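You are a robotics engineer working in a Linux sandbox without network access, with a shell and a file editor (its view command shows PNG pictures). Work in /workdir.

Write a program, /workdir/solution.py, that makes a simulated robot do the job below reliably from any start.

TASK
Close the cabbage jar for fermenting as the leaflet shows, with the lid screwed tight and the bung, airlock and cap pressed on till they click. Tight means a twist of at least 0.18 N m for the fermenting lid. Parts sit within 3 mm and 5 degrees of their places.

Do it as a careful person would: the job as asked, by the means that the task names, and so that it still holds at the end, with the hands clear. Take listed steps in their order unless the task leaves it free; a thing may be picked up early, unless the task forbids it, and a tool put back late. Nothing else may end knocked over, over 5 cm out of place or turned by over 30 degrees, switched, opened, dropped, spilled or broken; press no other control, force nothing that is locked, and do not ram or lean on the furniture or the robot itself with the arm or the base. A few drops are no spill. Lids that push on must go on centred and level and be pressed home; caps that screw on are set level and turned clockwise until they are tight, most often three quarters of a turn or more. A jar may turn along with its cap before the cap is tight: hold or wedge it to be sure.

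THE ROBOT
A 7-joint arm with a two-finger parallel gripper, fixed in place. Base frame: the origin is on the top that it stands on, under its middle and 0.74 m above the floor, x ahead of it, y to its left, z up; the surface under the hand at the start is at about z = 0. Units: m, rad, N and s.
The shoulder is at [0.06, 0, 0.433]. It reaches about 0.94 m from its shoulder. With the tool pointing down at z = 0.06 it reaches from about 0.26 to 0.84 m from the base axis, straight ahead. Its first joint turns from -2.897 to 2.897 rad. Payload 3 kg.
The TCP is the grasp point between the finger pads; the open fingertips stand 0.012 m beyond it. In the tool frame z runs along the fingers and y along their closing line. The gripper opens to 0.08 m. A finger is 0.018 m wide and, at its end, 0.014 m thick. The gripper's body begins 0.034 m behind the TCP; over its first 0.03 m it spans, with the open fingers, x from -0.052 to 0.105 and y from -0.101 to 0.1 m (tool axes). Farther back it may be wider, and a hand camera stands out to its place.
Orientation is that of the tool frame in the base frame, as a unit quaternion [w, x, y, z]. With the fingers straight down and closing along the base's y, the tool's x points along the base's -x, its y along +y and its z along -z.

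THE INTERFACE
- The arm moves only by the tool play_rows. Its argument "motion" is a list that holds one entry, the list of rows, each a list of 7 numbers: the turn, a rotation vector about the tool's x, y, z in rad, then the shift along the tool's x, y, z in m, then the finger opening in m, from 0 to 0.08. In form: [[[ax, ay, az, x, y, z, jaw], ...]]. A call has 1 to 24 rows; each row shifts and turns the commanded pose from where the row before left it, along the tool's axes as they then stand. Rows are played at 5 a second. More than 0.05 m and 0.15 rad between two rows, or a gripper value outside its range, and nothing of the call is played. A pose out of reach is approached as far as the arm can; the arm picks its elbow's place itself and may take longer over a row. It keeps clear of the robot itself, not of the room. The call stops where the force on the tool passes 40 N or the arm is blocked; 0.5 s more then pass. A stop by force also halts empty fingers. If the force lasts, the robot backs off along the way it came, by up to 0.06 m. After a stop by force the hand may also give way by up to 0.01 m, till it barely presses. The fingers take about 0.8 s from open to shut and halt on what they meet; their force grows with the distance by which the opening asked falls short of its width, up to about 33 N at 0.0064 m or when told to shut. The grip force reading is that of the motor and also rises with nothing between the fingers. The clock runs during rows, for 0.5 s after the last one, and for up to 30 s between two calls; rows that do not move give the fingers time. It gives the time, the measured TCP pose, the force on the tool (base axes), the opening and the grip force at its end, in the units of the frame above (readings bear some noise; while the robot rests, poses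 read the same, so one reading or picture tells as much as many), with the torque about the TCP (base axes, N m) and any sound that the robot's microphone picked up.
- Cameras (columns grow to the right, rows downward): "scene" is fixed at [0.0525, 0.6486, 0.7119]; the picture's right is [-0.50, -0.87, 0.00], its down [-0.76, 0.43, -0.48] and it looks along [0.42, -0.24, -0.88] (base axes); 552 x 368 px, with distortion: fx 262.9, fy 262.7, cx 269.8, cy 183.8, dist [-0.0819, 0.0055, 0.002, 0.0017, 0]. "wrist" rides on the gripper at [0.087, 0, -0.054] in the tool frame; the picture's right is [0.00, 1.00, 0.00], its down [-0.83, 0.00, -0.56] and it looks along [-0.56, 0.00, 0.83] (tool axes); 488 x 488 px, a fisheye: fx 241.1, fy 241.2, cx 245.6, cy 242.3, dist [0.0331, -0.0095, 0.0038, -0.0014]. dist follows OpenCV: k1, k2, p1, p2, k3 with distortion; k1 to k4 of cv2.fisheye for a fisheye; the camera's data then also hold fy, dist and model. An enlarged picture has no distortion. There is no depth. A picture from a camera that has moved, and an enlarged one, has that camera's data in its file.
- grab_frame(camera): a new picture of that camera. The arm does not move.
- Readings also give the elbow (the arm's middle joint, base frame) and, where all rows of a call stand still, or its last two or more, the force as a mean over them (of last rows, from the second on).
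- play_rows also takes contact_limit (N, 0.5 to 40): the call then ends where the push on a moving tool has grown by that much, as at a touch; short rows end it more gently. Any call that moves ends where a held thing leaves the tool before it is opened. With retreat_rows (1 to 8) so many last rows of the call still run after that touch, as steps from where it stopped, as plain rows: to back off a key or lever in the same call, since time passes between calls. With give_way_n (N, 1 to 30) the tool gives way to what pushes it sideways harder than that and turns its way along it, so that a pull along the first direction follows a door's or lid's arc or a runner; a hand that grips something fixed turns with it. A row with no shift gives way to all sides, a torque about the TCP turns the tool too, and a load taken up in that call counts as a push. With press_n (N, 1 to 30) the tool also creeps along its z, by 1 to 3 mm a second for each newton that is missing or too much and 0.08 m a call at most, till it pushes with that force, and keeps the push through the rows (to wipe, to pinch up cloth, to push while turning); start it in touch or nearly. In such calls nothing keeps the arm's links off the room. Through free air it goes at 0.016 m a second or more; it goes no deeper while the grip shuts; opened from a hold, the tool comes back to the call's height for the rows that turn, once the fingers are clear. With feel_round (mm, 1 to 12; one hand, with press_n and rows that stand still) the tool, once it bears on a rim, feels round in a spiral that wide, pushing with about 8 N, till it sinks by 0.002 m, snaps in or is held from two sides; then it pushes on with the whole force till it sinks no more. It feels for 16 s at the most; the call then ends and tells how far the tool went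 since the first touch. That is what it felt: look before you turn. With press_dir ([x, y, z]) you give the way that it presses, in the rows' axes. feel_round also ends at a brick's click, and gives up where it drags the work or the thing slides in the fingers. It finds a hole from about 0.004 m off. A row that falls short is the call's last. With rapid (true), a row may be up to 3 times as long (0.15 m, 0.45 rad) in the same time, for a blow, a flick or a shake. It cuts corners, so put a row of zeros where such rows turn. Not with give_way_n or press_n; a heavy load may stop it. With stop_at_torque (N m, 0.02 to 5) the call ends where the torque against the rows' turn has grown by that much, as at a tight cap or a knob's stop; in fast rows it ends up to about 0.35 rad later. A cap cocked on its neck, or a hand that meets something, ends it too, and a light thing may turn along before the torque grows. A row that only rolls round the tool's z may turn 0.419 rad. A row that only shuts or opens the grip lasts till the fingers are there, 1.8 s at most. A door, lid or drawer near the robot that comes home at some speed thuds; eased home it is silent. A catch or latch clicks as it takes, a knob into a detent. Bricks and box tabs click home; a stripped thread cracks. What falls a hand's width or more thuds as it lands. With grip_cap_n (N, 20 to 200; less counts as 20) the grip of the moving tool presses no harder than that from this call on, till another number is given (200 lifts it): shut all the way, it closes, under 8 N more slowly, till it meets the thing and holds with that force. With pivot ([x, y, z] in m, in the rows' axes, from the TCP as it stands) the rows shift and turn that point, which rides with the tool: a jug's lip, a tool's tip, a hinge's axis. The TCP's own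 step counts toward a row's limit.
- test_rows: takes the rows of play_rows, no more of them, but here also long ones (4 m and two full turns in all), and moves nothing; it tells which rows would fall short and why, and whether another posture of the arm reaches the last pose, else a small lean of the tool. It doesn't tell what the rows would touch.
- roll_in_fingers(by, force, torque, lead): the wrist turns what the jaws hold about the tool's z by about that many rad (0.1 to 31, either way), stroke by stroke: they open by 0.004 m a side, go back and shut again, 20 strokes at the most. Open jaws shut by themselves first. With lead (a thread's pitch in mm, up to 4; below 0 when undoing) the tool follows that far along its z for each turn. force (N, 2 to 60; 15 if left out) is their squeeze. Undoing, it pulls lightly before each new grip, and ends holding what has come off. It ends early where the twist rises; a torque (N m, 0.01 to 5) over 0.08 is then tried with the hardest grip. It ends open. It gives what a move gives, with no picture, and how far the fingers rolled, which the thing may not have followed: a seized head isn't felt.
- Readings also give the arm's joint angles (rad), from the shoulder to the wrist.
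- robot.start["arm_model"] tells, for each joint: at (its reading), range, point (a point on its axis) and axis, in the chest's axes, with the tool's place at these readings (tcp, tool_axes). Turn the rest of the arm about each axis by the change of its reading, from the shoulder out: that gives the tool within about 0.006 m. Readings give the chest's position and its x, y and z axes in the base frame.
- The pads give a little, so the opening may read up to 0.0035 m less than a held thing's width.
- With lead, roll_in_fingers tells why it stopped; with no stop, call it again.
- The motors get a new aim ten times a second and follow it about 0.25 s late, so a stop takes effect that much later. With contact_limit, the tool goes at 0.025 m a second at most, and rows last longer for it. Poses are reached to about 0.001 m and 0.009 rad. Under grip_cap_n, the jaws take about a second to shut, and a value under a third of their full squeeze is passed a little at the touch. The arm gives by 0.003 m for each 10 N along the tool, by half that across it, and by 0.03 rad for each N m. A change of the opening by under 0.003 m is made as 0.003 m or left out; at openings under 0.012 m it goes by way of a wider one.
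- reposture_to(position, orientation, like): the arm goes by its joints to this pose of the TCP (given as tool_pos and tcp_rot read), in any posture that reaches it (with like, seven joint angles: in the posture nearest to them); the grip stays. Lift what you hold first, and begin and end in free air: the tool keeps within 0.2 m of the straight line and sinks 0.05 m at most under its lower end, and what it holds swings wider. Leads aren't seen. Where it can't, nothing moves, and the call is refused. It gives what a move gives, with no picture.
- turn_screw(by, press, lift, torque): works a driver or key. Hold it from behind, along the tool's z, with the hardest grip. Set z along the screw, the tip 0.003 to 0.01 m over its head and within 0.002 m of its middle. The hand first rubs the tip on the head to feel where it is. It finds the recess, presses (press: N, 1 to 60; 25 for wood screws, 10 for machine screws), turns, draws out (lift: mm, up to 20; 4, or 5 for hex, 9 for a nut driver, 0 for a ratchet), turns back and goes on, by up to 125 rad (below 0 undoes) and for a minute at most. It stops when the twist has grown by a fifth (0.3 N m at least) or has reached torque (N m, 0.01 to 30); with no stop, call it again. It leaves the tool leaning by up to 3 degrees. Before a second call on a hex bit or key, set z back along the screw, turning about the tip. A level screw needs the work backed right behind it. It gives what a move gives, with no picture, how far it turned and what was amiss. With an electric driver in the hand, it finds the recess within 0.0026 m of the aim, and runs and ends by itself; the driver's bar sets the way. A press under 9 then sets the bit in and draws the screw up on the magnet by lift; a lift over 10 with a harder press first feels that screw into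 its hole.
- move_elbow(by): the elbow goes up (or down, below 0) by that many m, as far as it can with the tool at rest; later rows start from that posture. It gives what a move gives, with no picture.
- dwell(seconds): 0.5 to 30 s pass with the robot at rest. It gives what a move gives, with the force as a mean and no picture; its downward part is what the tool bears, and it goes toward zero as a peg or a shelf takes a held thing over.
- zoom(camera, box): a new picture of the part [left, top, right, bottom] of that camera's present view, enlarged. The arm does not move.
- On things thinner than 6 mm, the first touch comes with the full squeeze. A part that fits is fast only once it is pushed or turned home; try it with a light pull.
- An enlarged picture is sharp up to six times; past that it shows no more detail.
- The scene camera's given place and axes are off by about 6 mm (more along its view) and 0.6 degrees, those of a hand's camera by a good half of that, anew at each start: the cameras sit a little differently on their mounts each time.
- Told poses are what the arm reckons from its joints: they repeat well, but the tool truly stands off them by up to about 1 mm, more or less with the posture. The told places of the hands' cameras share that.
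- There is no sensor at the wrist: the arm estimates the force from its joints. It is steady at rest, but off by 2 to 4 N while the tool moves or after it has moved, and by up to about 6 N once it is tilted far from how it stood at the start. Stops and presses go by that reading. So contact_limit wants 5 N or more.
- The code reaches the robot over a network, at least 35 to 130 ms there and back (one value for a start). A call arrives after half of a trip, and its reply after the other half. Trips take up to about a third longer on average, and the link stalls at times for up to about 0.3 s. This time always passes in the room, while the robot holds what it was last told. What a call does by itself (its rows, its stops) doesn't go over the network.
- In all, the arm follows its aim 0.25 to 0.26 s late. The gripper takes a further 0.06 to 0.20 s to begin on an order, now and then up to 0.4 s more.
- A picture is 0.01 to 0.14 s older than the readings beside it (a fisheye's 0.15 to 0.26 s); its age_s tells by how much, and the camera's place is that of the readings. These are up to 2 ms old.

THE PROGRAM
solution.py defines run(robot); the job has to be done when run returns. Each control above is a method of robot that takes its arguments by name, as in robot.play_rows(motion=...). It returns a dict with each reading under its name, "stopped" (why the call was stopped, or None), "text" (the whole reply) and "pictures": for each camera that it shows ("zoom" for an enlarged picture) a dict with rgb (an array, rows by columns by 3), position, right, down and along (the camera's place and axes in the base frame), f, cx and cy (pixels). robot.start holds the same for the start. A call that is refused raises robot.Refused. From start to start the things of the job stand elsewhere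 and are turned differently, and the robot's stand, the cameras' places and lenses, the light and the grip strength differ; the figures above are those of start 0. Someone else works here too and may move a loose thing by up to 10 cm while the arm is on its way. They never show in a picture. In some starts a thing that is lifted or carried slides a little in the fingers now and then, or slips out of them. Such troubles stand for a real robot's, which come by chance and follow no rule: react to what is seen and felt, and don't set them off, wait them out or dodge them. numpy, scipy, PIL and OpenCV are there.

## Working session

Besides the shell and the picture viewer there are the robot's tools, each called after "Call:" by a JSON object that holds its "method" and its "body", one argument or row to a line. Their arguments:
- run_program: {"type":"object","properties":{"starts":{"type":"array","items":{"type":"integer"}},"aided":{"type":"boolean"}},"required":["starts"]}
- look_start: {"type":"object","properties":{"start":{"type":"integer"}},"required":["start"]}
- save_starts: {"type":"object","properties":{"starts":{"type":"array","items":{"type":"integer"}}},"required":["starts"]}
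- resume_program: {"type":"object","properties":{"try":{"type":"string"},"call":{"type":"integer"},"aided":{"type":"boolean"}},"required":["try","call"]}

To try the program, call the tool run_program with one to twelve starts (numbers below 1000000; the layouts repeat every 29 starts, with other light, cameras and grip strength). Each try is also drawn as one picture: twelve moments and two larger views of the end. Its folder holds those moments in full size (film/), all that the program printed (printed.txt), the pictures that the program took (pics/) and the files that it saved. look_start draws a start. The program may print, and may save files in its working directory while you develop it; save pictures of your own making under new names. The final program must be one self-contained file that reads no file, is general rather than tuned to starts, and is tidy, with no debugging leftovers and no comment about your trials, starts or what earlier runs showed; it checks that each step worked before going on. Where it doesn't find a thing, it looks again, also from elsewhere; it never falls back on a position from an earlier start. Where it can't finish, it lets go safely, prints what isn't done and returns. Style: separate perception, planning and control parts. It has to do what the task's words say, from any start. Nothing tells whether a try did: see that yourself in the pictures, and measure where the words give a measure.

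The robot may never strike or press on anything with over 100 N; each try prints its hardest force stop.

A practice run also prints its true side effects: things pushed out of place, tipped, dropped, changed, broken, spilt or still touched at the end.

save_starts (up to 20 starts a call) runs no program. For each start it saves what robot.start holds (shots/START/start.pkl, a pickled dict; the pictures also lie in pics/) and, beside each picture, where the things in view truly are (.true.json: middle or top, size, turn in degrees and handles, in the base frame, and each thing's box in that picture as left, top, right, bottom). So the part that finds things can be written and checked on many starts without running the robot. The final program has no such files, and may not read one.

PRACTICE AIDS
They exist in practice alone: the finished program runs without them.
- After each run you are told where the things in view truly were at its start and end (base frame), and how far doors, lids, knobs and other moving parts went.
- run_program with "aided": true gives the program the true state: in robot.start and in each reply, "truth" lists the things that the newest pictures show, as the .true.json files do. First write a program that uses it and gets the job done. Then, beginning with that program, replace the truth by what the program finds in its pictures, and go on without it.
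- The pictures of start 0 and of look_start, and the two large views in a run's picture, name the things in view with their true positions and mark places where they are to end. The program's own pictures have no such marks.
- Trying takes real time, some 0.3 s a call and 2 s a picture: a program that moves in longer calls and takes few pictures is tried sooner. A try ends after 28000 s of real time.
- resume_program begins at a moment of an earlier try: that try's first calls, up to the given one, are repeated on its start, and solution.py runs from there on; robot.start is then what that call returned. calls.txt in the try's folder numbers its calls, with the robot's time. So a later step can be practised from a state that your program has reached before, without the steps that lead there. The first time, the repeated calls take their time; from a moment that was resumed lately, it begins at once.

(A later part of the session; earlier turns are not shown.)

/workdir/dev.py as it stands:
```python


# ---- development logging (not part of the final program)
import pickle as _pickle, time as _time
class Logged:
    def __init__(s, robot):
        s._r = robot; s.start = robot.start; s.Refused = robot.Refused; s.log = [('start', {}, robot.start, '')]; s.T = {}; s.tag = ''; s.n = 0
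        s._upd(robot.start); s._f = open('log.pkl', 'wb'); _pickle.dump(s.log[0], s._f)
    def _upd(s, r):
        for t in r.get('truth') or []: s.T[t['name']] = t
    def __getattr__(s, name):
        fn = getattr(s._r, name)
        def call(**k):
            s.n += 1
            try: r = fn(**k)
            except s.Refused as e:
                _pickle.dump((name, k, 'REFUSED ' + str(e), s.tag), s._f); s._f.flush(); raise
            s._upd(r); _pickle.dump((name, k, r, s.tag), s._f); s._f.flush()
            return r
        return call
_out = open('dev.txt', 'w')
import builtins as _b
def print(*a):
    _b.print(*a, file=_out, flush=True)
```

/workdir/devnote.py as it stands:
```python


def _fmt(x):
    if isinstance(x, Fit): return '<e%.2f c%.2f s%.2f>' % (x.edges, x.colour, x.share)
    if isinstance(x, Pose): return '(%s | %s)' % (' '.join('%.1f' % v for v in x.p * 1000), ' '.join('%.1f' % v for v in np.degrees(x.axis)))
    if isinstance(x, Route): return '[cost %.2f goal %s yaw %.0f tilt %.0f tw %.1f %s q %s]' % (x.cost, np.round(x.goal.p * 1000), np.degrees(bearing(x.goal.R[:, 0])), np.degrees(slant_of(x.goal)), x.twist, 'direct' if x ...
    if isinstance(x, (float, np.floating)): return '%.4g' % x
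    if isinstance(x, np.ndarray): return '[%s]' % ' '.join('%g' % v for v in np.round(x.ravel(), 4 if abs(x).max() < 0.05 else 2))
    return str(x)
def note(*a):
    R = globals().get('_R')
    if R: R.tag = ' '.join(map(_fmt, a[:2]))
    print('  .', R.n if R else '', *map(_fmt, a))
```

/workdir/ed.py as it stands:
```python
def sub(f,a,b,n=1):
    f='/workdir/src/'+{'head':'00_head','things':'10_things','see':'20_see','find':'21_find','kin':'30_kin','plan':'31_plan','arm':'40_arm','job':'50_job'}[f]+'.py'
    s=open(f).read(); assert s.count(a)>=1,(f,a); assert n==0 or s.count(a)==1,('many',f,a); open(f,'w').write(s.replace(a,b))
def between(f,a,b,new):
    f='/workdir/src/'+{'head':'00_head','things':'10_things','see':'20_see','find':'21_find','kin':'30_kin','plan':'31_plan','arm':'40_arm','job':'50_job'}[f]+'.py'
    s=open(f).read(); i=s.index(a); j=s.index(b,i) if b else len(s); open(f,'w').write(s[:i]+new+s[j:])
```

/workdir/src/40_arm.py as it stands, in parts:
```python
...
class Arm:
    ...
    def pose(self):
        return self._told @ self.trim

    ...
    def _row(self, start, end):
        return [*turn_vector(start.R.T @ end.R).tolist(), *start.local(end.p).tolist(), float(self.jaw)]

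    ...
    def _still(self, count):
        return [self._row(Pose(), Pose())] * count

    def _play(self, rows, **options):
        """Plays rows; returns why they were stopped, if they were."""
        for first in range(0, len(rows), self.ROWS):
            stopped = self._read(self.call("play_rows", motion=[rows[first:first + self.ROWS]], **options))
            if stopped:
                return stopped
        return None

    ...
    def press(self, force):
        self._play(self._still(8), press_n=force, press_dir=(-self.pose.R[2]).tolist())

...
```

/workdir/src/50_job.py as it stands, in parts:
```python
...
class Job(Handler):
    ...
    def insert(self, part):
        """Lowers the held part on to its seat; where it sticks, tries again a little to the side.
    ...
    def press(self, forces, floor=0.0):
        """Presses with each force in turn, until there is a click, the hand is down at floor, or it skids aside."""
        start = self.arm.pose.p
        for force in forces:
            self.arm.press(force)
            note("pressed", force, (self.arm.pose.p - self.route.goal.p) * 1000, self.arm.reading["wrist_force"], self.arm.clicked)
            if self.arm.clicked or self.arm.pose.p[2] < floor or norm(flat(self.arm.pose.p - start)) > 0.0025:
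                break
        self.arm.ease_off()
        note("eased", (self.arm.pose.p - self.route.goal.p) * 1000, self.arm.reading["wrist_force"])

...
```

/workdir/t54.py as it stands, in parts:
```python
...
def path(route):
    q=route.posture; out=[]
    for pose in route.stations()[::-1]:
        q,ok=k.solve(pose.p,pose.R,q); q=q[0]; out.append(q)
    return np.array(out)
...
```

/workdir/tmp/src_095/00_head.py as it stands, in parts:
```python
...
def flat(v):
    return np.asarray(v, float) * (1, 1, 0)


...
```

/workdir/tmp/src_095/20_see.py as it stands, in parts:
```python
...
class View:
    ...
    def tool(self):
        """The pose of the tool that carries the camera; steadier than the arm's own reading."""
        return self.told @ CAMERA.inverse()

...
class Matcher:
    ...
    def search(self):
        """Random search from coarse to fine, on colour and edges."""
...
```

```bash
cd /workdir; cat src/10_things.py; cat src/40_arm.py
```

```text
class Box:
    def __init__(self, low, high, pose=None):
        low, high = np.array(low, float), np.array(high, float)
        self.half = (high - low) / 2
        self.pose = (pose or Pose()) @ Pose((high + low) / 2)

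    def moved(self, pose):
        return Box(-self.half, self.half, pose @ self.pose)

    def distance(self, points):
        excess = abs(self.pose.local(points)) - self.half
        return norm(np.maximum(excess, 0)) + np.minimum(excess.max(-1), 0)

    def hides(self, points, eye):
        """Whether the way from each point to the eye passes through this solid's box."""
        start = self.pose.local(points)
        way = self.pose.local(eye) - start + 1e-12
        a, b = (-self.half - start) / way, (self.half - start) / way
        return np.maximum(np.minimum(a, b).max(-1), 0) < np.minimum(np.maximum(a, b).min(-1), 1)

    def skin(self, spacing):
        """Points all over the surface."""
        ticks = [np.linspace(-h, h, int(np.ceil(2 * h / spacing)) + 1) for h in self.half]
        points = np.stack(np.meshgrid(*ticks), -1).reshape(-1, 3)
        return self.pose @ points[(abs(points) >= self.half - 1e-9).any(1)]


class Tube(Box):
    """A cylinder along z, solid or with a bore."""

    def __init__(self, bottom, top, radius, bore=0.0, pose=None):
        super().__init__((-radius, -radius, bottom), (radius, radius, top), pose)
        self.radius, self.bore = radius, bore

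    def moved(self, pose):
        return Tube(-self.half[2], self.half[2], self.radius, self.bore, pose @ self.pose)

    def distance(self, points):
        local = self.pose.local(points)
        r = norm(local[..., :2])
        across = np.maximum(r - self.radius, self.bore - r if self.bore else -np.inf)
        along = abs(local[..., 2]) - self.half[2]
        return (np.hypot(np.maximum(across, 0), np.maximum(along, 0))
                + np.minimum(np.maximum(across, along), 0))

    def skin(self, spacing):
        count = max(6, int(np.ceil(2 * np.pi * self.radius / spacing)))
        ring = np.concatenate([radius * heading(np.arange(count) * 2 * np.pi / count)
                               for radius in {self.radius, self.bore} - {0}])
        heights = np.linspace(-1, 1, int(np.ceil(2 * self.half[2] / spacing)) + 1) * self.half[2]
        return self.pose @ np.concatenate([ring + z * Z for z in heights])


def distance(solids, points):
    nearest = np.full(np.shape(points)[:-1], np.inf)
    for solid in solids:
        nearest = np.minimum(nearest, solid.distance(points))
    return nearest


def circle(radius, z, centre=(0, 0)):
    """Points and tangents of a level circle, given in mm."""
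    angles = np.linspace(0, 2 * np.pi, int(np.clip(2.5 * radius, 24, 72)), endpoint=False)
    return mm(*centre, z) + mm(radius) * heading(angles), heading(angles + np.pi / 2)


def segment(start, end, count):
    """Points and tangents along a straight edge, given in mm; its very ends are left out."""
    start, end = mm(start, end)
    points = start + np.linspace(0.08, 0.92, count)[:, None] * (end - start)
    return points, np.tile(unit(end - start), (count, 1))


def polygon(*corners, count):
    return [segment(a, b, count) for a, b in zip(corners, corners[1:] + corners[:1])]


def rectangle(half_x, half_y, z, x=0.0, count=16):
    return polygon(*[(x + i * half_x, j * half_y, z)
                     for i, j in ((1, 1), (-1, 1), (-1, -1), (1, -1))], count=count)


@dataclass(eq=False)
class Shape:
    """A rigid thing: its solids, the lines that show on it, and its colour.

    The colour is a range for log(R/G), log(B/G) and log(G), each less the table top's value.
    """
    solids: list
    lines: list
    colour: tuple = None

    def at(self, pose):
        return [solid.moved(pose) for solid in self.solids]

    @property
    def size(self):
        return max(norm(points).max() for points, _ in self.lines)

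    def narrowed(self, scale):
        """This round shape with all its radii scaled."""
        return Shape([Tube(-s.half[2], s.half[2], scale * s.radius, scale * s.bore, s.pose) for s in self.solids],
                     [(points * (scale, scale, 1), tangents) for points, tangents in self.lines], self.colour)


def turned_shape(sections, rims, colour):
    """A round thing from sections (bottom, top, radius, bore) and rims (radius, z), in mm."""
    return Shape([Tube(*mm(*section)) for section in sections],
                 [circle(*rim) for rim in rims], colour)


WOOD = ((-0.10, 0.10), (-0.20, 0.16), (-1.0, 0.7))
KRAUT = ((-0.42, -0.15), (-0.15, 0.22), (-0.4, 0.8))
SHADOW = ((-0.3, 0.5), (-0.4, 0.6), (-4.0, -0.85))

HOLDER = Shape(
    [Box(mm(-70, -70, 0), mm(70, 70, 30))],
    rectangle(70.2, 70.2, 30.3)
    + [circle(5.4, 31.5, centre) for centre in itertools.product((-59.4, 59.4), repeat=2)],
    ((-0.12, 0.35), (0.05, 0.5), (-2.2, -0.45)))
GLASS = Shape([Box(mm(-47, -47, 10), mm(47, 47, 118)), Tube(*mm(118, 148, 43, 36.5))], [])
NECK = turned_shape([(140, 148, 39.6, 36.7)], [(39.6, 148), (36.7, 148)], None)
BLOCK = Shape(
    [Box(mm(-65, -30, 0), mm(65, 30, 22))],
    rectangle(65, 30, 22) + rectangle(7.5, 7.5, 22, -35, 5) + rectangle(5, 5, 22, 35, 5))
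LEAFLET = Shape(
    [Box(mm(-210, 0, 0), mm(210, 2, 282), Pose(R=turn(Z * side)) @ Pose(mm(0, -96.5, 0), turn(-X * 0.349)))
     for side in (0, np.pi)],
    polygon((-210, -96.5, 0), (210, -96.5, 0), (210, 0, 265), (-210, 0, 265), count=24),
    ((-0.30, -0.10), (0.18, 0.48), (-0.9, 0.7)))
WALL = Shape([Box((0, -2, 0), (0.5, 2, 2))], [])
BOWL = turned_shape([(0, 40, 90), (40, 85, 115), (85, 126, 133)], [(129, 125)],
                    ((-0.30, -0.14), (0.24, 0.50), (-1.4, 1.0)))
CABBAGE = turned_shape([(0, 137, 80)], [(74, 68)], ((-0.47, -0.30), (-0.18, 0.16), (-0.4, 0.8)))


@dataclass(eq=False)
class Part:
    """A part of the kit. Its frame sits in the middle of its foot, z along its axis."""
    name: str
    shape: Shape
    seat: float            # height of its foot in the closed jar
    mouth: float           # height of its foot where it first meets what it goes on
    grip: float            # how far above its foot the TCP takes it
    floor: float           # the fingertips stay higher above its foot than this
    width: float           # what the fingers close on
    squeeze: float         # opening asked for while it is held
    offset: float = 0.0    # from its axis to the place where it is gripped
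    play: float = 0.003    # before it is made fast, it may stand this high above its seat
    slack: float = 0.002   # and this far off its axis
    drop: float = 0.0      # it is let go this far above its seat
    ease: float = 0.012    # and the fingers then open by this much
    skirt: float = 0.0     # thickness of the wall by which it is taken when it lies open side up
    fall: float = 0.012    # it may fall this far when it is let go on the table
    base: "Part" = None    # the part that it is centred on, if that is not the jar itself
    slant: float = 0.0     # the hand's best tilt while it puts the part on
    twist: tuple = (0.0,)  # how far clockwise the hand should be free to turn it there, best first
    rests: tuple = ((0.0, 0.2),)  # leans at which it rests on the table, best first, each with
    #                               how far from that lean it may be let go

    @property
    def radius(self):
        return max(solid.radius for solid in self.shape.solids)

    @property
    def height(self):
        return max(solid.pose.p[2] + solid.half[2] for solid in self.shape.solids)

    def middle(self, pose):
        return pose @ (Z * self.height / 2)

    def shows_skirt(self, pose):
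        return self.skirt > 0 and pose.lean > 2.2

    def thinness(self, z):
        """By what share it is thinner at this height than what the fingers should close on."""
        section = min(self.shape.solids, key=lambda solid: abs(z - solid.pose.p[2]) - solid.half[2])
        return max(0.0, 1 - 2 * section.radius / self.width)

    def foot_height(self, lean):
        """How high its foot is when it touches the table at this lean."""
        return np.max([solid.radius * np.sin(lean) - (solid.pose.p[2] + end * solid.half[2]) * np.cos(lean)
                       for solid in self.shape.solids for end in (-1, 1)], 0)

    def resting(self, spot, lean, yaw=0.0):
        """Its pose with its middle over a spot on a level top, leaning towards yaw."""
        axes = turn(Z * yaw) @ turn(Y * lean)
        return Pose(spot - flat(axes[:, 2]) * self.height / 2 + Z * self.foot_height(lean), axes)

    def spot(self, pose):
        """The spot that it rests over."""
        return flat(self.middle(pose)) + Z * (pose.p[2] - self.foot_height(pose.lean))


ON_SIDE, ON_HEAD = np.pi / 2, np.pi

DISC = Part("follower disc", turned_shape(
    [(0, 4, 34), (4, 47, 6), (47, 49, 4)], [(34, 0), (34, 4), (4, 49)],
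    ((-0.29, -0.13), (0.24, 0.48), (-0.3, 0.9))),
    *mm(95, 148, 41, 28, 12, 0), ease=0.009, rests=((0.0, 1.0), (2.149, 0.3)))
WEIGHT = Part("weight", turned_shape(
    [(0, 20, 32, 7), (20, 40, 14, 7)], [(32, 0), (32, 20), (14, 40), (7, 40)],
    ((-0.72, -0.28), (0.46, 0.80), (-1.3, 0.3))),
    *mm(99, 148, 42, 29, 28, 0), slack=0.0017, drop=0.001, ease=0.004,
    rests=((0.0, 0.5), (ON_SIDE, 0.2), (2.304, 0.2), (ON_HEAD, 0.2)))
SEAL = Part("rim seal", turned_shape(
    [(0, 11, 43, 34)], [(43, 0), (43, 11), (34, 0), (34, 11), (36.3, 0), (41.2, 0)],
    ((0.25, 1.4), (-0.35, 0.35), (-1.8, 0.3))),
    *mm(140, 148, 16, 3, 9, 0, 38.5), rests=((0.0, 0.8), (ON_SIDE, 0.1), (ON_HEAD, 0.2)))
LID = Part("lid", turned_shape(
    [(0, 20.5, 47.5, 43.6), (20.5, 24.1, 47.5, 7.9), (24.1, 40.8, 21.8, 7.9), (40.8, 42, 21, 9.3)],
    [(47.5, 0), (45.5, 0), (7.9, 20.5), (47.5, 24.1), (7.9, 40.8)],
    ((-1.0, -0.42), (-0.05, 0.40), (-1.5, 0.3))),
    *mm(130, 151, 40.5, 27, 44, 0), play=0.0105, twist=tuple(np.radians((300, 210, 150, 90, 60))),
    skirt=0.004, fall=0.04, rests=((0.0, 1.13), (ON_HEAD, 0.2), (ON_SIDE, 0.1)))
BUNG = Part("bung", turned_shape(
    [(0, 0.6, 6.4), (0.6, 9.5, 7.4), (9.5, 20, 12.5, 4.7), (20, 21.2, 12.5, 6)],
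    [(7, 0.6), (12.5, 9.5), (12.5, 21.2), (4.7, 20)],
    ((-0.45, 0.02), (0.08, 0.75), (-4.0, -0.7))),
    *mm(162.6, 172, 25, 12, 25, 21.5), base=LID, twist=(-1.8, -0.9),
    rests=((0.0, 0.3), (1.065, 0.25), (ON_SIDE, 0.3), (ON_HEAD, 0.2)))
AIRLOCK = Part("airlock", turned_shape(
    [(0, 17, 4.25), (17, 20, 8), (20, 23, 11), (23, 26, 14), (26, 79, 17)],
    [(3.3, 0), (8, 17), (17, 26), (17.1, 51), (17.1, 52.1), (17, 79), (14.8, 79)],
    ((-0.48, -0.22), (0.30, 0.62), (-0.35, 0.9))),
    *mm(167, 184, 59, 30, 34, 28), base=BUNG, slant=-0.8, rests=((ON_SIDE, 0.2), (ON_HEAD, 0.2)))
BELL = Part("bell", turned_shape(
    [(0, 30.7, 11.5)], [(10.3, 0), (11.5, 0), (11.5, 28.4), (11.1, 30.7)],
    ((-0.08, 0.4), (-3.5, -0.25), (-1.5, 0.8))),
    *mm(202, 246, 34, 20, 23, 17), slack=0.003, drop=0.024, base=AIRLOCK,
    rests=((0.0, 0.35), (ON_SIDE, 0.5), (ON_HEAD, 0.2)))
CAP = Part("cap", turned_shape(
    [(0, 14.7, 20)], [(18.5, 0), (20, 0), (20, 11.5), (19.6, 14.7)],
    ((-1.3, -0.38), (0.74, 1.5), (-1.5, 0.4))),
    *mm(235, 246, 15, 2, 40, 33), base=AIRLOCK, rests=((0.0, 0.8), (ON_SIDE, 0.2), (ON_HEAD, 0.2)))
PARTS = (DISC, WEIGHT, SEAL, LID, BUNG, AIRLOCK, BELL, CAP)
SNAP_FITS = (BUNG, AIRLOCK, CAP)
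THREAD_PITCH = 0.0045

PEDESTAL = [Box(mm(-95, -90, 100), mm(130, 90, 240)), Tube(*mm(100, 480, 75), pose=Pose(mm(60, 0, 0)))]
STAND = PEDESTAL + [Box(mm(-195, -125, 75), mm(143, 220, 100)), Tube(*mm(100, 900, 30), pose=Pose(mm(-150, 170, 0)))]
WRIST = 0.21  # behind the TCP
CAMERA = Pose(mm(86.6, 0, -53.9), turn(-Y * 0.5972) @ turn(Z * np.pi / 2))
OPEN_PADS = Shape(
    [Box(mm(-8.2, y, -5.9), mm(9.3, y + 9.2, 9)) for y in (40, -49.2)],
    [segment(np.multiply(a, (1, side, 1)), np.multiply(b, (1, side, 1)), 8) for side in (1, -1)
     for a, b in (((9.3, 42, 9), (9.3, 47.5, 9)), ((9.3, 49.2, 8), (9.3, 49.2, -5)),
                  ((9.3, 42, -5.9), (9.3, 47.5, -5.9)), ((-8.2, 41.5, -5.9), (-8.2, 47.5, -5.9)),
                  ((7, 48, -5.9), (-8, 48, -5.9)))],
    ((-0.5, 0.3), (-0.4, 0.7), (-4.0, -0.6)))
HAND_SCREEN = [Box(mm(-32, -101, -100), mm(32, 101, -34))]  # what blocks the hand camera's view, with a margin
HAND_BODY = [Box(mm(-21, -101, -100), mm(21, 101, -34)),
             Box(mm(-27, -70, -100), mm(27, 70, -46)),
             Box(mm(-32, -36, -100), mm(32, 36, -70)),
             Box(mm(-52, -22, -100), mm(-20, 22, -45)),
             Box(mm(30, -12, -112), mm(80, 12, -66)),
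             Box(mm(68, -22, -92), mm(116, 22, -40)),
             Box(mm(-24, -92, -142), mm(24, 92, -100)),
             Tube(*mm(-160, -100, 46))]


def fingers(opening):
    """The two fingers, in the tool frame; they widen towards the hand."""
    steps = ((-9, 12, 0, 14, 9), (-18, -9, 2, 22, 10), (-34, -18, 6, 33, 11))
    return [Box(mm(-half, inner, bottom), mm(half, outer, top),
                Pose(side * Y * opening / 2, turn(Z * np.pi * (side < 0))))
            for side in (1, -1) for bottom, top, inner, outer, half in steps]


# ======================================================================================
# Control
# ======================================================================================

class Arm:
    """The robot's motion calls, in terms of poses. Every move starts from the measured pose."""

    GIVE = 0.0003  # of the arm along the tool, for each newton
    ROWS = 24      # in one call

    def __init__(self, robot):
        self.robot, self.reading = robot, robot.start
        self.jaw = 0.08          # the opening that the rows ask for
        self.clicked = False     # a snap was heard, and no pop after it
        self.slipped = False     # since the last grip, the robot has told of a thing leaving the fingers
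        self.at_rest = True
        self.lag = np.zeros(3)   # how far the last short move ended from its goal
        self.trim = Pose()       # from the reading to the pose that the latest picture gave

    @property
    def _told(self):
        quaternion = np.roll(self.reading["tcp_rot"], -1)
        return Pose(self.reading["tool_pos"], Rotation.from_quat(quaternion).as_matrix())

    @property
    def pose(self):
        return self._told @ self.trim

    def align(self, pose):
        """Takes a better value for the present pose."""
        self.trim = self._told.inverse() @ pose

    @property
    def joints(self):
        return np.array(self.reading["joint angles"])

    @property
    def opening(self):
        return self.reading["opening"]

    @property
    def pull(self):
        """The downward force on the tool."""
        return -self.reading["wrist_force"][2]

    def call(self, name, **arguments):
        try:
            return getattr(self.robot, name)(**arguments)
        except self.robot.Refused as refusal:
            note("refused", name, str(refusal))
            raise NoWay(f"the robot refused {name} ({refusal})") from None

    def _read(self, reply, watch_load=True):
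        self.reading, self.at_rest, self.lag = reply, False, np.zeros(3)
        for sound in re.findall("snap|click|pop", str(reply.get("heard"))):
            self.clicked = sound != "pop"
        if watch_load and "left the tool" in (reply["stopped"] or ""):
            self.slipped = True
            raise Trouble("it slipped out of the fingers")
        return reply["stopped"]

    def _row(self, start, end):
        return [*turn_vector(start.R.T @ end.R).tolist(), *start.local(end.p).tolist(), float(self.jaw)]

    def _rows_through(self, poses):
        return [self._row(*pair) for pair in zip([self.pose] + poses, poses)]

    def _rows(self, goal, step):
        start = self.pose + -self.lag / 2
        shift, angle = start.gap(goal)
        shares = np.linspace(0, 1, 2 + int(max(shift / step, angle / 0.14)))
        poses = [start.towards(goal, share) for share in shares]
        return [self._row(*pair) for pair in zip(poses, poses[1:])]

    def _still(self, count):
        return [self._row(Pose(), Pose())] * count

    def _play(self, rows, **options):
        """Plays rows; returns why they were stopped, if they were."""
        for first in range(0, len(rows), self.ROWS):
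            stopped = self._read(self.call("play_rows", motion=[rows[first:first + self.ROWS]], **options))
            if stopped:
                return stopped
        return None

    def rest(self):
        if not self.at_rest:
            self._read(self.call("dwell", seconds=0.5))
            self.at_rest = True

    def can_follow(self, poses):
        return "every row is in reach" in self.call("test_rows", motion=[self._rows_through(poses)])["text"]

    def jump(self, pose, posture):
        """Goes by the joints, through free air. Returns False if the robot finds no way."""
        quaternion = np.roll(Rotation.from_matrix(pose.R).as_quat(), 1)
        try:
            stopped = self._read(self.call(
                "reposture_to", position=pose.p.tolist(), orientation=quaternion.tolist(), like=posture.tolist()))
        except NoWay:
            return False
        if stopped:
            raise Trouble(f"the arm stopped on its way ({stopped})")
        return True

    def move(self, goal, step=0.03, within=0.01):
        short = self.pose.gap(goal)[0] < 0.005
        stopped = self._play(self._rows(goal, step))
        if stopped or self.pose.gap(goal)[0] > within:
            raise Trouble(f"the hand did not get where it was sent ({stopped or 'out of reach'})")
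        self.lag = (self.pose.p - goal.p) * short

    def settle(self, goal):
        """Moves, and corrects what a press or the friction of the joints leaves over."""
        for _ in range(6):
            self.move(goal)
            if self.pose.gap(goal)[0] < 0.0005:
                return

    def feel(self, goal, limit, step=0.01):
        """Moves slowly until the goal or a touch. Returns whether it was stopped."""
        for _ in range(4):
            rows = self._rows(goal, step)
            if self._play(rows[:self.ROWS], contact_limit=limit):
                return True
            if len(rows) <= self.ROWS:
                break
        return False

    def grip(self, opening):
        """Opens or shuts the fingers. A soft thing that gives in the grip is not a slip."""
        self.jaw, self.slipped = opening, False
        for _ in range(2):
            if not self._read(self.call("play_rows", motion=[self._still(1)]), watch_load=False):
                return

    def press(self, force):
        self._play(self._still(8), press_n=force, press_dir=(-self.pose.R[2]).tolist())

    def ease_off(self):
        """Lets a press fade, and takes back the depth by which the arm's aim still lies under the tool."""
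        self.press(4)
        self._play([self._row(self.pose, self.pose + Z * max(0.0, -self.pull) * self.GIVE)])

    def twist(self, poses, torque):
        """Goes through poses until the torque grows by so much. Returns why it was stopped; empty if it was not."""
        return self._play(self._rows_through(poses), stop_at_torque=torque) or ""

    def sweep(self, poses):
        if self._play(self._rows_through(poses)):
            raise Trouble("the hand touched something as it turned")


class Eyes:
    """Takes pictures and wraps them as views."""

    def __init__(self, arm):
        self.arm = arm
        self.cameras = {"wrist": Camera(), "scene": Camera()}
        self.first = {name: self._wide_view(name, arm.reading["pictures"][name]) for name in self.cameras}

    def _view(self, name, picture):
        body = HAND_SCREEN if name == "wrist" else HAND_BODY
        hand = [solid.moved(self.arm.pose) for solid in body + fingers(self.arm.opening)]
        view = View(picture, self.cameras[name], hand)
        if name == "wrist":
            self.arm.align(view.tool)
        return view

    def _wide_view(self, name, picture):
        view = self._view(name, picture)
        view.learn_wood()
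        return view

    def wide(self):
        """The whole view from the hand."""
        self.arm.rest()
        return self._wide_view("wrist", self.arm.call("grab_frame", camera="wrist")["pictures"]["wrist"])

    def close(self, point, radius):
        """An enlarged view from the hand of everything within radius of a point."""
        self.arm.rest()
        lens = copy.copy(self.first["wrist"])
        lens.told = self.arm.pose @ CAMERA
        half = np.clip(radius / lens.pixel_size(point), lens.size[0] / 12, lens.size[0] / 3)
        middle = np.clip(lens.project(point), half, lens.size - half)
        box = np.r_[middle - half, middle + half].round().astype(int).tolist()
        return self._view("wrist", self.arm.call("zoom", camera="wrist", box=box)["pictures"]["zoom"])
```

```bash
cd /workdir; sed -n 200,396p src/21_find.py
```

```text
            paper = paper + sample(view.likeness(LEAFLET.colour, 2) - view.likeness(WOOD, 2), pixels).sum(1)
            count = count + view.contains(pixels).sum(1)
        return 0.5 * paper / count + table.bare(around).mean(1) - table.bare(flat(on_face)).mean(1)

    random = np.random.default_rng(0)
    states = random.uniform((-0.9, -0.9, -np.pi), (0.9, 0.9, np.pi), (150000, 3))
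    foot, front = flat(states), 0.13 * heading(states[:, 2] - np.pi / 2)
    states = states[(table.bare(foot + front) > 0.5) & (table.bare(foot + 0.5 * front) < 0.5)]
    for step in 0.03 * 0.6 ** np.arange(6):
        if not len(states):
            return None
        states = states[np.argsort(-score(states))[:20]]
        jitter = random.normal(size=(40 * len(states), 3)) * (step, step, 4 * step)
        states = np.r_[states, np.repeat(states, 40, 0) + jitter]
    state = states[score(states).argmax()]
    guess = Pose(flat(state), turn(Z * state[2]))
    fits = [match([view], LEAFLET, guess, on_table(0.008, 0.03)) for view in views]
    fit = best([fit for fit in fits if fit.share > 0.4], 0.35)
    return fit.pose if fit else guess if score(state[None])[0] > 0.7 else None


def find_clutter(view, table, shape):
    """The bowl by its level rim, or the head of cabbage by a rim that faces the eye."""
    radius, _, height = shape.lines[0][0][0]
    face = turned_shape([(-1, 0, 1000 * radius)], [(1000 * radius, 0)], shape.colour)
    places = table.cells[::2, ::2][ndimage.maximum_filter(table.wood, 11)[::2, ::2] > 0.5] + Z * height
    sight = unit(view.eye - places)
    axes = turn(unit(np.cross(Z, sight)) * np.arccos(sight[:, 2:]) * (shape is CABBAGE))
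    ring = face.lines[0][0][::3] @ axes.transpose(0, 2, 1)
    score = sum(weight * sample(view.likeness(shape.colour, 1), view.project(places[:, None] + size * ring)).mean(1)
                for size, weight in ((0.4, 1), (0.85, 1), (1.2, -1)))
    score *= view.shows(places) & (sight[:, 2] > 0.45)
    fits = [match([view], face, Pose(places[i], axes[i]), on_table(0.015)) for i in np.argsort(-score)[:2]]
    return best([fit for fit in fits if fit.share > 0.6 and fit.edges > 0.55], 0.47)


def find_in_hand(view, part, hold, gripped):
    """The tool's pose in the frame of the part between its fingers, or None if the part is gone.
    The bung shrinks in the grip, which must not be taken for distance."""
    tool, sway, squashed = view.tool, 0.04 if part.offset else 0.01, gripped and part is BUNG
    spread = (0.0003 if squashed else 0.003, 0.0005 if gripped else 0.002, 0.003, sway, 0.08, sway)
    fits = {scale: match([view], part.shape.narrowed(scale), tool @ hold.inverse(), spread, axes=tool.R, pivot=tool.p)
            for scale in ((1.0, 0.96, 0.92) if squashed else (1.0,))}
    fit = fits[max(fits, key=lambda scale: fits[scale].edges + scale / 2)]
    note("in hand", part.name, fit, "shift", (tool.local(fit.pose.p) - hold.inverse().p) * 1000, "turn", np.degrees(turn_vector(tool.R.T @ fit.pose.R @ hold.R)))
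    return fit.pose.inverse() @ tool if fit.edges > 0.45 else None


def find_on_jar(views, part, seat):
    """The pose of a part at or somewhat above its seat, from views from different sides."""
    spread = (0.0012, 0.0012, 0.0012, 0.02, 0.02, 0)
    fit = match(views, part.shape, seat, spread)
    note("on jar", part.name, fit, seat.inverse() @ fit.pose)
    if fit.score < 0.6:
        rises = np.arange(0.006, part.mouth - part.seat + 0.006, 0.006)
        fit = best([match(views, part.shape, seat + Z * rise, (0.0036, 0.0036, 0.0036, sway, sway, 0))
                    for rise in rises for sway in (0.06, 0.25)], fit.score + 0.08) or fit
        note("on jar, wider", part.name, fit, seat.inverse() @ fit.pose)
    return fit.pose if fit.edges > 0.4 and fit.colour > 0.15 else None


class World:
    """What is known about the things on the table."""

    def __init__(self):
        self.holder = self.neck = self.leaflet = self.block = self.wall = None
        self.clutter = {}  # the fit from the nearest view, for the bowl and the cabbage
        self.loose, self.last_seen, self.fitted = {}, {}, {}
        self.mistakes = {part: [] for part in PARTS}  # poses at which a part was thought to be, in vain
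        self.table = TableTop()
        self.leeway = 0.0  # how much further off its axis a part may stand, now that it has proved hard to centre

    def fixtures(self):
        placed = [(LEAFLET, self.leaflet), (BLOCK, self.block), (HOLDER, self.holder), (WALL, self.wall)]
        placed += [(shape, Pose(flat(fit.pose.p))) for shape, fit in self.clutter.items()]
        return STAND + [solid for shape, pose in placed if pose for solid in shape.at(pose)]

    def jar(self):
        stack = [solid for part, pose in self.fitted.items() for solid in part.shape.at(pose)]
        return GLASS.at(self.holder) + stack if self.holder else []

    def obstacles(self, but=None):
        return self.fixtures() + [solid for part, pose in self.loose.items() if part is not but
                                  for solid in part.shape.at(pose)]

    def screens(self):
        return self.fixtures() + self.jar()

    def levels(self):
        """The heights of the tops that a falling part can land on."""
        lid = [LID.seat + solid.pose.p[2] + solid.half[2] for solid in LID.shape.solids[1::2]]
        return [0.0, 0.022, 0.03, 0.1] + lid * (LID in self.fitted)

    def forget(self, part):
        if part in self.loose:
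            self.mistakes[part].append(self.loose.pop(part))

    def neighbours(self, part):
        """The other loose parts that lie within a hand's breadth of a part, nearest first."""
        place = part.middle(self.loose[part])
        gaps = {other: distance(other.shape.at(pose), place) for other, pose in self.loose.items() if other is not part}
        return sorted((other for other in gaps if gaps[other] < 0.14), key=gaps.get)

    def seat(self, part):
        """Where the part belongs: upright, on the axis of the part that carries it."""
        below = self.fitted.get(part.base)
        place = below @ (Z * part.base.height) if below else self.neck.p
        return Pose(place).at_height(part.seat)

    def see_neck(self, views):
        """Measures the jar's own axis; the jar has some play in its holder."""
        guess = Pose(flat(self.holder.p))
        fit = match(views, NECK, guess, (0.001, 0.001, 0.0005, 0, 0, 0))
        note("neck", fit, guess.inverse() @ fit.pose)
        self.neck = fit.pose if fit.edges > 0.35 else self.neck or guess

    def centred(self, part):
        """Whether a part on the jar stands upright on its axis, at most its play too high."""
        pose, seat, slack = self.fitted[part], self.seat(part), min(part.slack + self.leeway, 0.003)
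        return norm(flat(pose.p - seat.p)) < slack and pose.lean < 0.06 and pose.p[2] - seat.p[2] < part.play

    def seated(self, part):
        return self.centred(part) and self.fitted[part].p[2] < part.seat + 0.0025

    def study(self, views, wanted):
        """Takes in wide views: drops what is no longer in its place, and seeks what is missing.
        Returns whether any part or obstacle turned out to be elsewhere."""
        before = [*self.loose.values(), *(fit.pose for fit in self.clutter.values())]
        for view in views:
            self.table.add(view)
            self._verify(view)
        self._seek_fixtures(views)
        for part in wanted:
            rests, levels = (part.rests, self.levels()) if part in self.last_seen else (part.rests[:1], [0.0])
            pose = self.loose.get(part) or self._locate(views, part, rests, levels)
            if pose:
                self.loose[part] = self.last_seen[part] = pose
        return before != [*self.loose.values(), *(fit.pose for fit in self.clutter.values())]

    def _seek_fixtures(self, views):
        self.leaflet = self.leaflet or find_leaflet(views, self.table)
        if self.leaflet:
            place, across = self.leaflet.p, self.leaflet.R[:, 1]
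            self.wall = self.table.edge(place, across * np.sign(across @ (place - self.holder.p)))
        for view in views:
            self.block = self.block or find_block(view)
            for shape in (BOWL, CABBAGE):
                fit, known = find_clutter(view, self.table, shape), self.clutter.get(shape)
                if fit and (not known or fit.pixel < 0.8 * known.pixel):
                    note("clutter", shape is CABBAGE, fit, fit.pose)
                    self.clutter[shape] = fit

    def _locate(self, views, part, rests, levels):
        """The pose where the views best agree that the part rests, or None."""
        def same(a, b):
            return norm(a.p - b.p) < 0.02 and abs(a.lean - b.lean) < 0.1

        screens, others, places = self.screens(), self.obstacles(but=part), []
        fits = [fit for view in views for level in levels for fit in find_part(view, part, rests, screens, level)]
        for fit in sorted(fits, key=lambda fit: fit.pixel):
            if distance(others, part.middle(fit.pose)) > 0 and not any(same(fit.pose, other.pose) for other in places):
                places.append(fit)
        for fit in places:
            seen = [fit] + [follow(view, part, fit.pose, 0.006, screens) for view in views
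                            if view.shows(part.middle(fit.pose), screens)]
            fit.edges, fit.colour = np.average([(other.edges, other.colour) for other in seen], 0,
                                               [other.share / other.pixel for other in seen])
            fit.edges -= 0.2 * sum(same(fit.pose, mistake) for mistake in self.mistakes[part])
        fit = best(places, 0.48)
        note("located", part.name, fit, fit and fit.pose, len(places))
        return fit and fit.pose

    def _verify(self, view):
        for part, pose in list(self.loose.items()):
            screens = self.obstacles(but=part) + self.jar()
            if view.pixel_size(pose.p) < 0.0026 and Outline(view, part.shape, pose, screens).share > 0.8:
                fit = follow(view, part, pose, 0.003, screens)
                if fit.score < 0.35:
                    note("gone", part.name, fit)
                    self.forget(part)

    def look_again(self, view, part):
        """The exact pose of a loose part from a close view, or None if it is no longer there."""
        pose, screens = self.loose[part], self.screens()
        same = follow(view, part, pose, 0.005, screens)
        spot = part.spot(same.pose)
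        others = fit_rests(view, part, spot + Z * patch_height(part, pose.lean), spot[2], part.rests, screens)
        same, *others = (rated(view, part, fit.pose, screens) for fit in [same] + others)
        note("close look", part.name, same, *["%.1f" % fit.pose.lean + _fmt(fit) for fit in others if fit.score > 0.5])
        fit = best(others, same.score + 0.03) or same
        if fit.edges < 0.6:
            ranked = sorted([same] + others, key=lambda other: -other.score)
            fit = fit_propped(view, part, [other.pose for other in ranked[:4] if other.score > 0.15], screens)
        if not fit:
            return self.forget(part)
        self.loose[part] = right_face(view, fit.pose) if part is SEAL else fit.pose
        return self.loose[part]
```

```bash
cd /workdir; cat > t88.py <<'EOF'
import sys,glob,re,numpy as np
lo=int(sys.argv[1])
rows=[]
for d in sorted(glob.glob('runs/*_start*')):
    n=int(d.split('/')[1][:3])
    if n<lo: continue
    try: L=open(d+'/dev.txt').read().split('\n')
    except: continue
    part=None; rec={}
    for l in L:
        m=re.search(r'===== (.*)',l)
        if m: part=m.group(1).strip()
        m=re.search(r'route \[cost \S+ goal \[\s*(\S+)\s+(\S+)\s+(\S+)\] yaw (\S+) tilt (\S+)',l)
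        if m: last=[float(x) for x in m.groups()]
        m=re.search(r'pressed (\d+) \[(.*?)\] \[(.*?)\] (\w+)',l)
        if m and part in('airlock','bung','cap'):
            rec[part+'_p']=(last,int(m.group(1)),np.array(m.group(2).split(),float),np.array(m.group(3).split(','),float))
        m=re.search(r'on jar (\w+) <.*?> \((.*?) \| (.*?)\)',l)
        if m and m.group(1)==part: rec[part]=(np.array(m.group(2).split(),float),np.array(m.group(3).split(),float))
    if 'airlock_p' in rec and 'airlock' in rec and 'bung' in rec:
        last,F,dp,f=rec['airlock_p']
        u=np.array(last[:2])-(60,0); r=np.hypot(*u); u/=r; v=np.array([-u[1],u[0]])
        rows.append((r,'%s r%3.0f yaw%5.0f tilt%4.0f F%2d drift %5.1f %5.1f f %5.1f %5.1f | bung %5.1f %5.1f | air %5.1f %5.1f | cap %s'%(d[5:].ljust(14),r,last[3],last[4],F,dp[:2]@u,dp[:2]@v,f[:2]@u,f[:2]@v,rec['bung'][1][:2]@u,rec['bung'][1][:2]@v,rec['airlock'][1][:2]@u,rec['airlock'][1][:2]@v, '%5.1f %5.1f'%(rec['cap'][1][:2]@u,rec['cap'][1][:2]@v) if 'cap' in rec else '')))
for r,s in sorted(rows): print(s)
EOF
python t88.py 88
```

```text
098_start138   r239 yaw  -15 tilt -17 F20 drift   1.0   0.4 f  -1.1   1.5 | bung   0.1  -1.3 | air   0.3  -0.3 | cap   0.7  -0.7
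099_start165   r241 yaw   -0 tilt -17 F20 drift   0.8  -0.1 f  -6.8  -2.6 | bung   0.0   0.2 | air   0.8   0.4 | cap   1.6   0.9
098_start136   r243 yaw  180 tilt  17 F20 drift   0.7  -0.1 f  -5.2  -0.7 | bung   0.5  -1.0 | air   1.2   0.3 | cap  -0.1   0.5
096_start126   r252 yaw   45 tilt -17 F20 drift   0.4   0.4 f  -7.4   4.6 | bung  -0.3  -0.7 | air   0.5   0.1 | cap   0.4   0.8
097_start135   r270 yaw   -0 tilt -11 F20 drift   0.9   0.3 f  -7.9   3.2 | bung  -0.0   0.2 | air   0.7  -0.1 | cap  -0.3   0.3
100_start1034  r271 yaw   -0 tilt -11 F25 drift   1.8   0.5 f  -4.7   3.9 | bung   0.9  -0.8 | air   1.8   0.0 | cap   1.1   0.4
098_start139   r287 yaw  105 tilt   6 F20 drift   1.2   0.1 f  -3.9   2.1 | bung   0.7  -0.3 | air   0.5  -0.2 | cap   1.6  -0.3
088_start118   r304 yaw   15 tilt  -0 F10 drift   0.4  -0.5 f  -4.1   0.5 | bung   0.5  -1.1 | air   1.1  -0.1 | cap   0.4  -0.7
099_start142   r305 yaw   15 tilt  -0 F20 drift   0.4   0.3 f  -4.5   3.0 | bung   0.9  -1.0 | air   0.7  -0.5 | cap   0.6   0.5
099_start143   r313 yaw   90 tilt  -0 F20 drift   0.6   0.5 f  -6.9   1.1 | bung   0.3  -0.7 | air   0.6   0.3 | cap   0.6   0.6
088_start120   r326 yaw -150 tilt   0 F20 drift  -0.1  -0.3 f  -3.5  -0.4 | bung   0.4  -0.2 | air   0.7  -0.2 | cap   0.4   0.9
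095_start122   r341 yaw   15 tilt  -0 F20 drift   0.6  -0.0 f  -3.9  -2.2 | bung   0.4   0.8 | air   0.5   0.3 | cap  -0.3   1.3
100_start1021  r342 yaw   15 tilt  -0 F20 drift   0.5  -0.2 f  -6.7  -2.4 | bung  -0.1   0.0 | air   0.7   0.0 | cap   0.5   0.3
097_start134   r342 yaw -165 tilt   0 F20 drift   1.6  -0.4 f  -5.6  -0.5 | bung  -0.2   0.8 | air   0.7   0.6 | cap   0.2  -0.3
095_start125   r383 yaw   15 tilt  -0 F25 drift   0.6  -0.1 f  -5.4  -1.3 | bung   0.5   0.7 | air   0.5   0.2 | cap   0.0   1.0
098_start140   r383 yaw  -15 tilt  -0 F20 drift   0.2  -0.1 f  -4.1   2.1 | bung   0.1  -1.5 | air   0.5  -0.8 | cap   0.3  -0.1
097_start131   r394 yaw   90 tilt   0 F25 drift   1.2  -0.1 f  -4.4  -0.7 | bung   0.5  -0.9 | air  -0.0  -0.3 | cap  -0.0   0.8
096_start129   r394 yaw -165 tilt   0 F20 drift   0.7  -0.1 f  -5.0  -0.7 | bung   0.2   0.6 | air   0.3   0.5 | cap   0.8  -0.4
095_start123   r401 yaw -135 tilt   0 F25 drift   1.5  -0.0 f  -2.2  -3.0 | bung  -0.2   0.3 | air   0.4   0.3 | cap  -0.5   1.3
095_start121   r403 yaw   75 tilt   0 F20 drift   1.1   0.3 f  -5.0   1.6 | bung  -0.4   0.1 | air   1.1  -0.6 | cap   0.3   0.3
100_start1016  r432 yaw -150 tilt   0 F20 drift   0.8  -0.3 f  -6.5  -2.7 | bung  -0.1  -0.1 | air   0.5   0.2 | cap   0.8   0.9
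096_start128   r432 yaw   30 tilt  -0 F25 drift   1.2   0.3 f  -6.1   2.8 | bung  -0.9  -0.3 | air   0.5   0.1 | cap   0.2   0.3
098_start137   r432 yaw   30 tilt  -0 F20 drift   1.3   0.1 f  -4.5   1.8 | bung   0.0  -0.7 | air   0.6   0.0 | cap  -0.0   0.6
088_start117   r433 yaw -165 tilt  -0 F20 drift   0.5  -0.1 f  -2.6   1.5 | bung  -0.1   0.4 | air   0.6  -0.4 | cap   0.4  -0.9
099_start144   r433 yaw  180 tilt   0 F20 drift   0.6  -0.2 f  -6.5  -1.3 | bung  -0.2   0.5 | air   0.6  -0.2 | cap   1.0  -0.3
097_start133   r460 yaw  105 tilt  -0 F25 drift   0.4   0.0 f  -6.5  -0.1 | bung   0.4   0.5 | air   0.0   0.0 | cap   0.5   0.4
100_start1003  r460 yaw  105 tilt   0 F20 drift   0.5  -0.4 f  -5.0  -1.9 | bung   0.7   0.3 | air  -0.1   0.1 | cap  -0.3   0.8
096_start127   r462 yaw  -15 tilt  -0 F25 drift   1.0  -0.5 f  -5.2  -2.1 | bung  -0.6   0.5 | air   0.4   0.1 | cap   0.6  -0.2
096_start130   r468 yaw  150 tilt  -0 F20 drift   0.6   0.3 f  -4.1   3.8 | bung   0.1   0.3 | air   0.2  -0.6 | cap   0.2   0.2
097_start132   r468 yaw  120 tilt   0 F20 drift   1.1  -0.1 f  -5.4   2.5 | bung   0.1   0.2 | air  -0.0  -0.1 | cap  -0.3   0.2
100_start1047  r468 yaw  -75 tilt  -0 F20 drift   0.6   0.2 f  -7.1  -1.4 | bung   0.2   0.3 | air   0.1   0.1 | cap  -0.2   0.4
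095_start124   r494 yaw  120 tilt  -0 F20 drift   0.9  -0.1 f  -5.4  -1.1 | bung   0.6  -0.8 | air   0.0   0.0 | cap   0.3  -0.6
099_start141   r500 yaw  165 tilt   0 F25 drift   0.9  -0.0 f  -9.3   1.8 | bung  -0.3   0.1 | air   0.3  -0.1 | cap   0.0   1.0
088_start116   r500 yaw   60 tilt   0 F25 drift   1.7  -0.4 f  -3.7  -2.0 | bung  -0.1   0.3 | air  -0.1  -0.0 | cap   0.1   0.3
```

```bash
cd /workdir; cp -r src tmp/src_100; cat > /tmp/e.py <<'EOF'
import sys; sys.path.insert(0,'/workdir')
from ed import *
sub('arm','''    def press(self, force):
        self._play(self._still(8), press_n=force, press_dir=(-self.pose.R[2]).tolist())

    def ease_off(self):
        """Lets a press fade, and takes back the depth by which the arm's aim still lies under the tool."""
        self.press(4)
''','''    def press(self, force, aside):
        """Pushes straight down with a force, and shifts the arm's aim aside as it does so."""
        rows = [self._row(self.pose, self.pose + aside / 4)] * 4 + self._still(4)
        self._play(rows, press_n=force, press_dir=(-self.pose.R[2]).tolist())

    def ease_off(self, aside):
        """Lets a press fade, and takes back the depth by which the arm's aim still lies under the tool."""
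        self.press(4, aside)
''')
sub('job','''        """Presses with each force in turn, until there is a click, the hand is down at floor, or it skids aside."""
        start = self.arm.pose.p
        for force in forces:
            self.arm.press(force)
''','''        """Presses with each force in turn, until there is a click, the hand is down at floor, or it skids aside.
        The arm bends sideways under the load, which would tilt the part, so its aim is shifted against that."""
        start, shifted = self.arm.pose.p, np.zeros(3)
        for force in forces:
            aside = flat(start - self.arm.pose.p)
            self.arm.press(force, aside)
            shifted += aside
''')
sub('job','''        self.arm.ease_off()
''','''        self.arm.ease_off(-shifted)
''')
EOF
python /tmp/e.py; cat res.py x6.py x10.py; cat build.sh; grep -n "=====" runs/100_start1034/dev.txt
```

```text
def _resume(robot):
    import glob
    t, p = robot.start['time'], robot.start['tool_pos']
    best_ = None
    for path in sorted(glob.glob('/workdir/runs/*/ckpt_*.pkl'), reverse=True):
        try: meta = _pickle.load(open(path + '.meta', 'rb'))
        except Exception: continue
        d = abs(meta[0] - t) / 1000 + norm(np.array(meta[1]) - p) + 0.01 * norm(np.array(meta[2]) - robot.start['joint angles'])
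        if best_ is None or d < best_[0]: best_ = d, path
    note('resume from', best_, t)
    job = _load(best_[1], robot)
    job.arm.reading = robot.start
    job.arm.slipped = False; job.planner.mishaps = []; job.planner.jar_routes = {}
    w = job.world
    if not hasattr(w, 'wall'):
        place, across = w.leaflet.p, w.leaflet.R[:, 1]
        w.wall = w.table.edge(place, across * np.sign(across @ (place - w.holder.p)))
    name = best_[1].split('ckpt_')[1][:-4]
    return job, [part for part in PARTS[[p.name.split()[-1] for p in PARTS].index(name):]]

def run(robot):
    job, todo = _resume(robot)
    job.planner.jar_routes = {}
    try:
        while todo:
            note("=====", todo[0].name)
            job.complete(todo[0])
            todo.pop(0)
        print("The jar is closed.")
    except Trouble as trouble:
        print(f"Stopped: {trouble}. Not done: {', '.join(part.name for part in todo)}.")

def run(robot):
    job, todo = _resume(robot)
    job.planner.jar_routes = {}
    note("=====", todo[0].name)
    job.complete(todo[0])
    print("done")
#!/bin/bash
cd /workdir
if [ "$1" = final ]; then python strip.py > solution.py; else cat src/*.py dev.py devnote.py $1 devrun.py > solution.py; fi
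python -c "import solution"
22:  . 25 ===== follower disc
35:  . 62 ===== weight
48:  . 99 ===== rim seal
61:  . 133 ===== lid
99:  . 232 ===== bung
124:  . 302 ===== airlock
143:  . 355 ===== bell
161:  . 413 ===== cap
```

```bash
cd /workdir; ./build.sh "res.py x6.py"
```

```text
(no output)
```

Call:
{"method": "resume_program", "body": {
  "try": "100_start1034",
  "call": 302
}}

```text
start 1034: the program ran to its end; ended at 798 s after 153 calls; force stops 0; side effects: none; picture: runs/101_start1034/film.png
truly, at the start (base frame, m): follower disc middle [0.252, 0.162, 0.025], turned -16.0 degrees; stoneware weight middle [0.306, 0.336, 0.02], turned 130.0 degrees; rim seal middle [0.358, 0.111, 0.006], turned -36.0 degrees; airlock bell middle [0.43, -0.055, 0.016], turned -44.0 degrees; fermenting lid middle [0.56, 0.218, 0.021], turned -171.0 degrees; rubber bung middle [0.202, -0.117, 0.011], turned 105.0 degrees; airlock middle [-0.001, -0.393, 0.017], turned 117.0 degrees; airlock cap middle [0.298, -0.163, 0.008], turned -101.0 degrees; leaflet middle [0.589, -0.217, 0.133], turned -141.0 degrees; cabbage jar middle [0.329, -0.032, 0.079], turned -135.0 degrees
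truly, at the end (base frame, m): follower disc middle [0.329, -0.032, 0.119], turned -52.0 degrees; airlock bell middle [0.326, -0.031, 0.217], turned 6.0 degrees; fermenting lid middle [0.329, -0.032, 0.151], turned -2.0 degrees; rubber bung middle [0.329, -0.032, 0.173], turned 175.0 degrees; airlock middle [0.329, -0.032, 0.206], turned -15.0 degrees; airlock cap middle [0.298, -0.163, 0.008], turned -101.0 degrees; cabbage jar middle [0.329, -0.032, 0.079], turned -140.0 degrees; leaflet middle [0.589, -0.217, 0.133], turned -141.0 degrees
bell: the hand finds no clear way
bell: the hand finds no clear way
bell: the hand finds no clear way
bell: the hand finds no clear way
bell: the hand finds no clear way
Stopped: the bell could not be put on. Not done: bell, cap.
```

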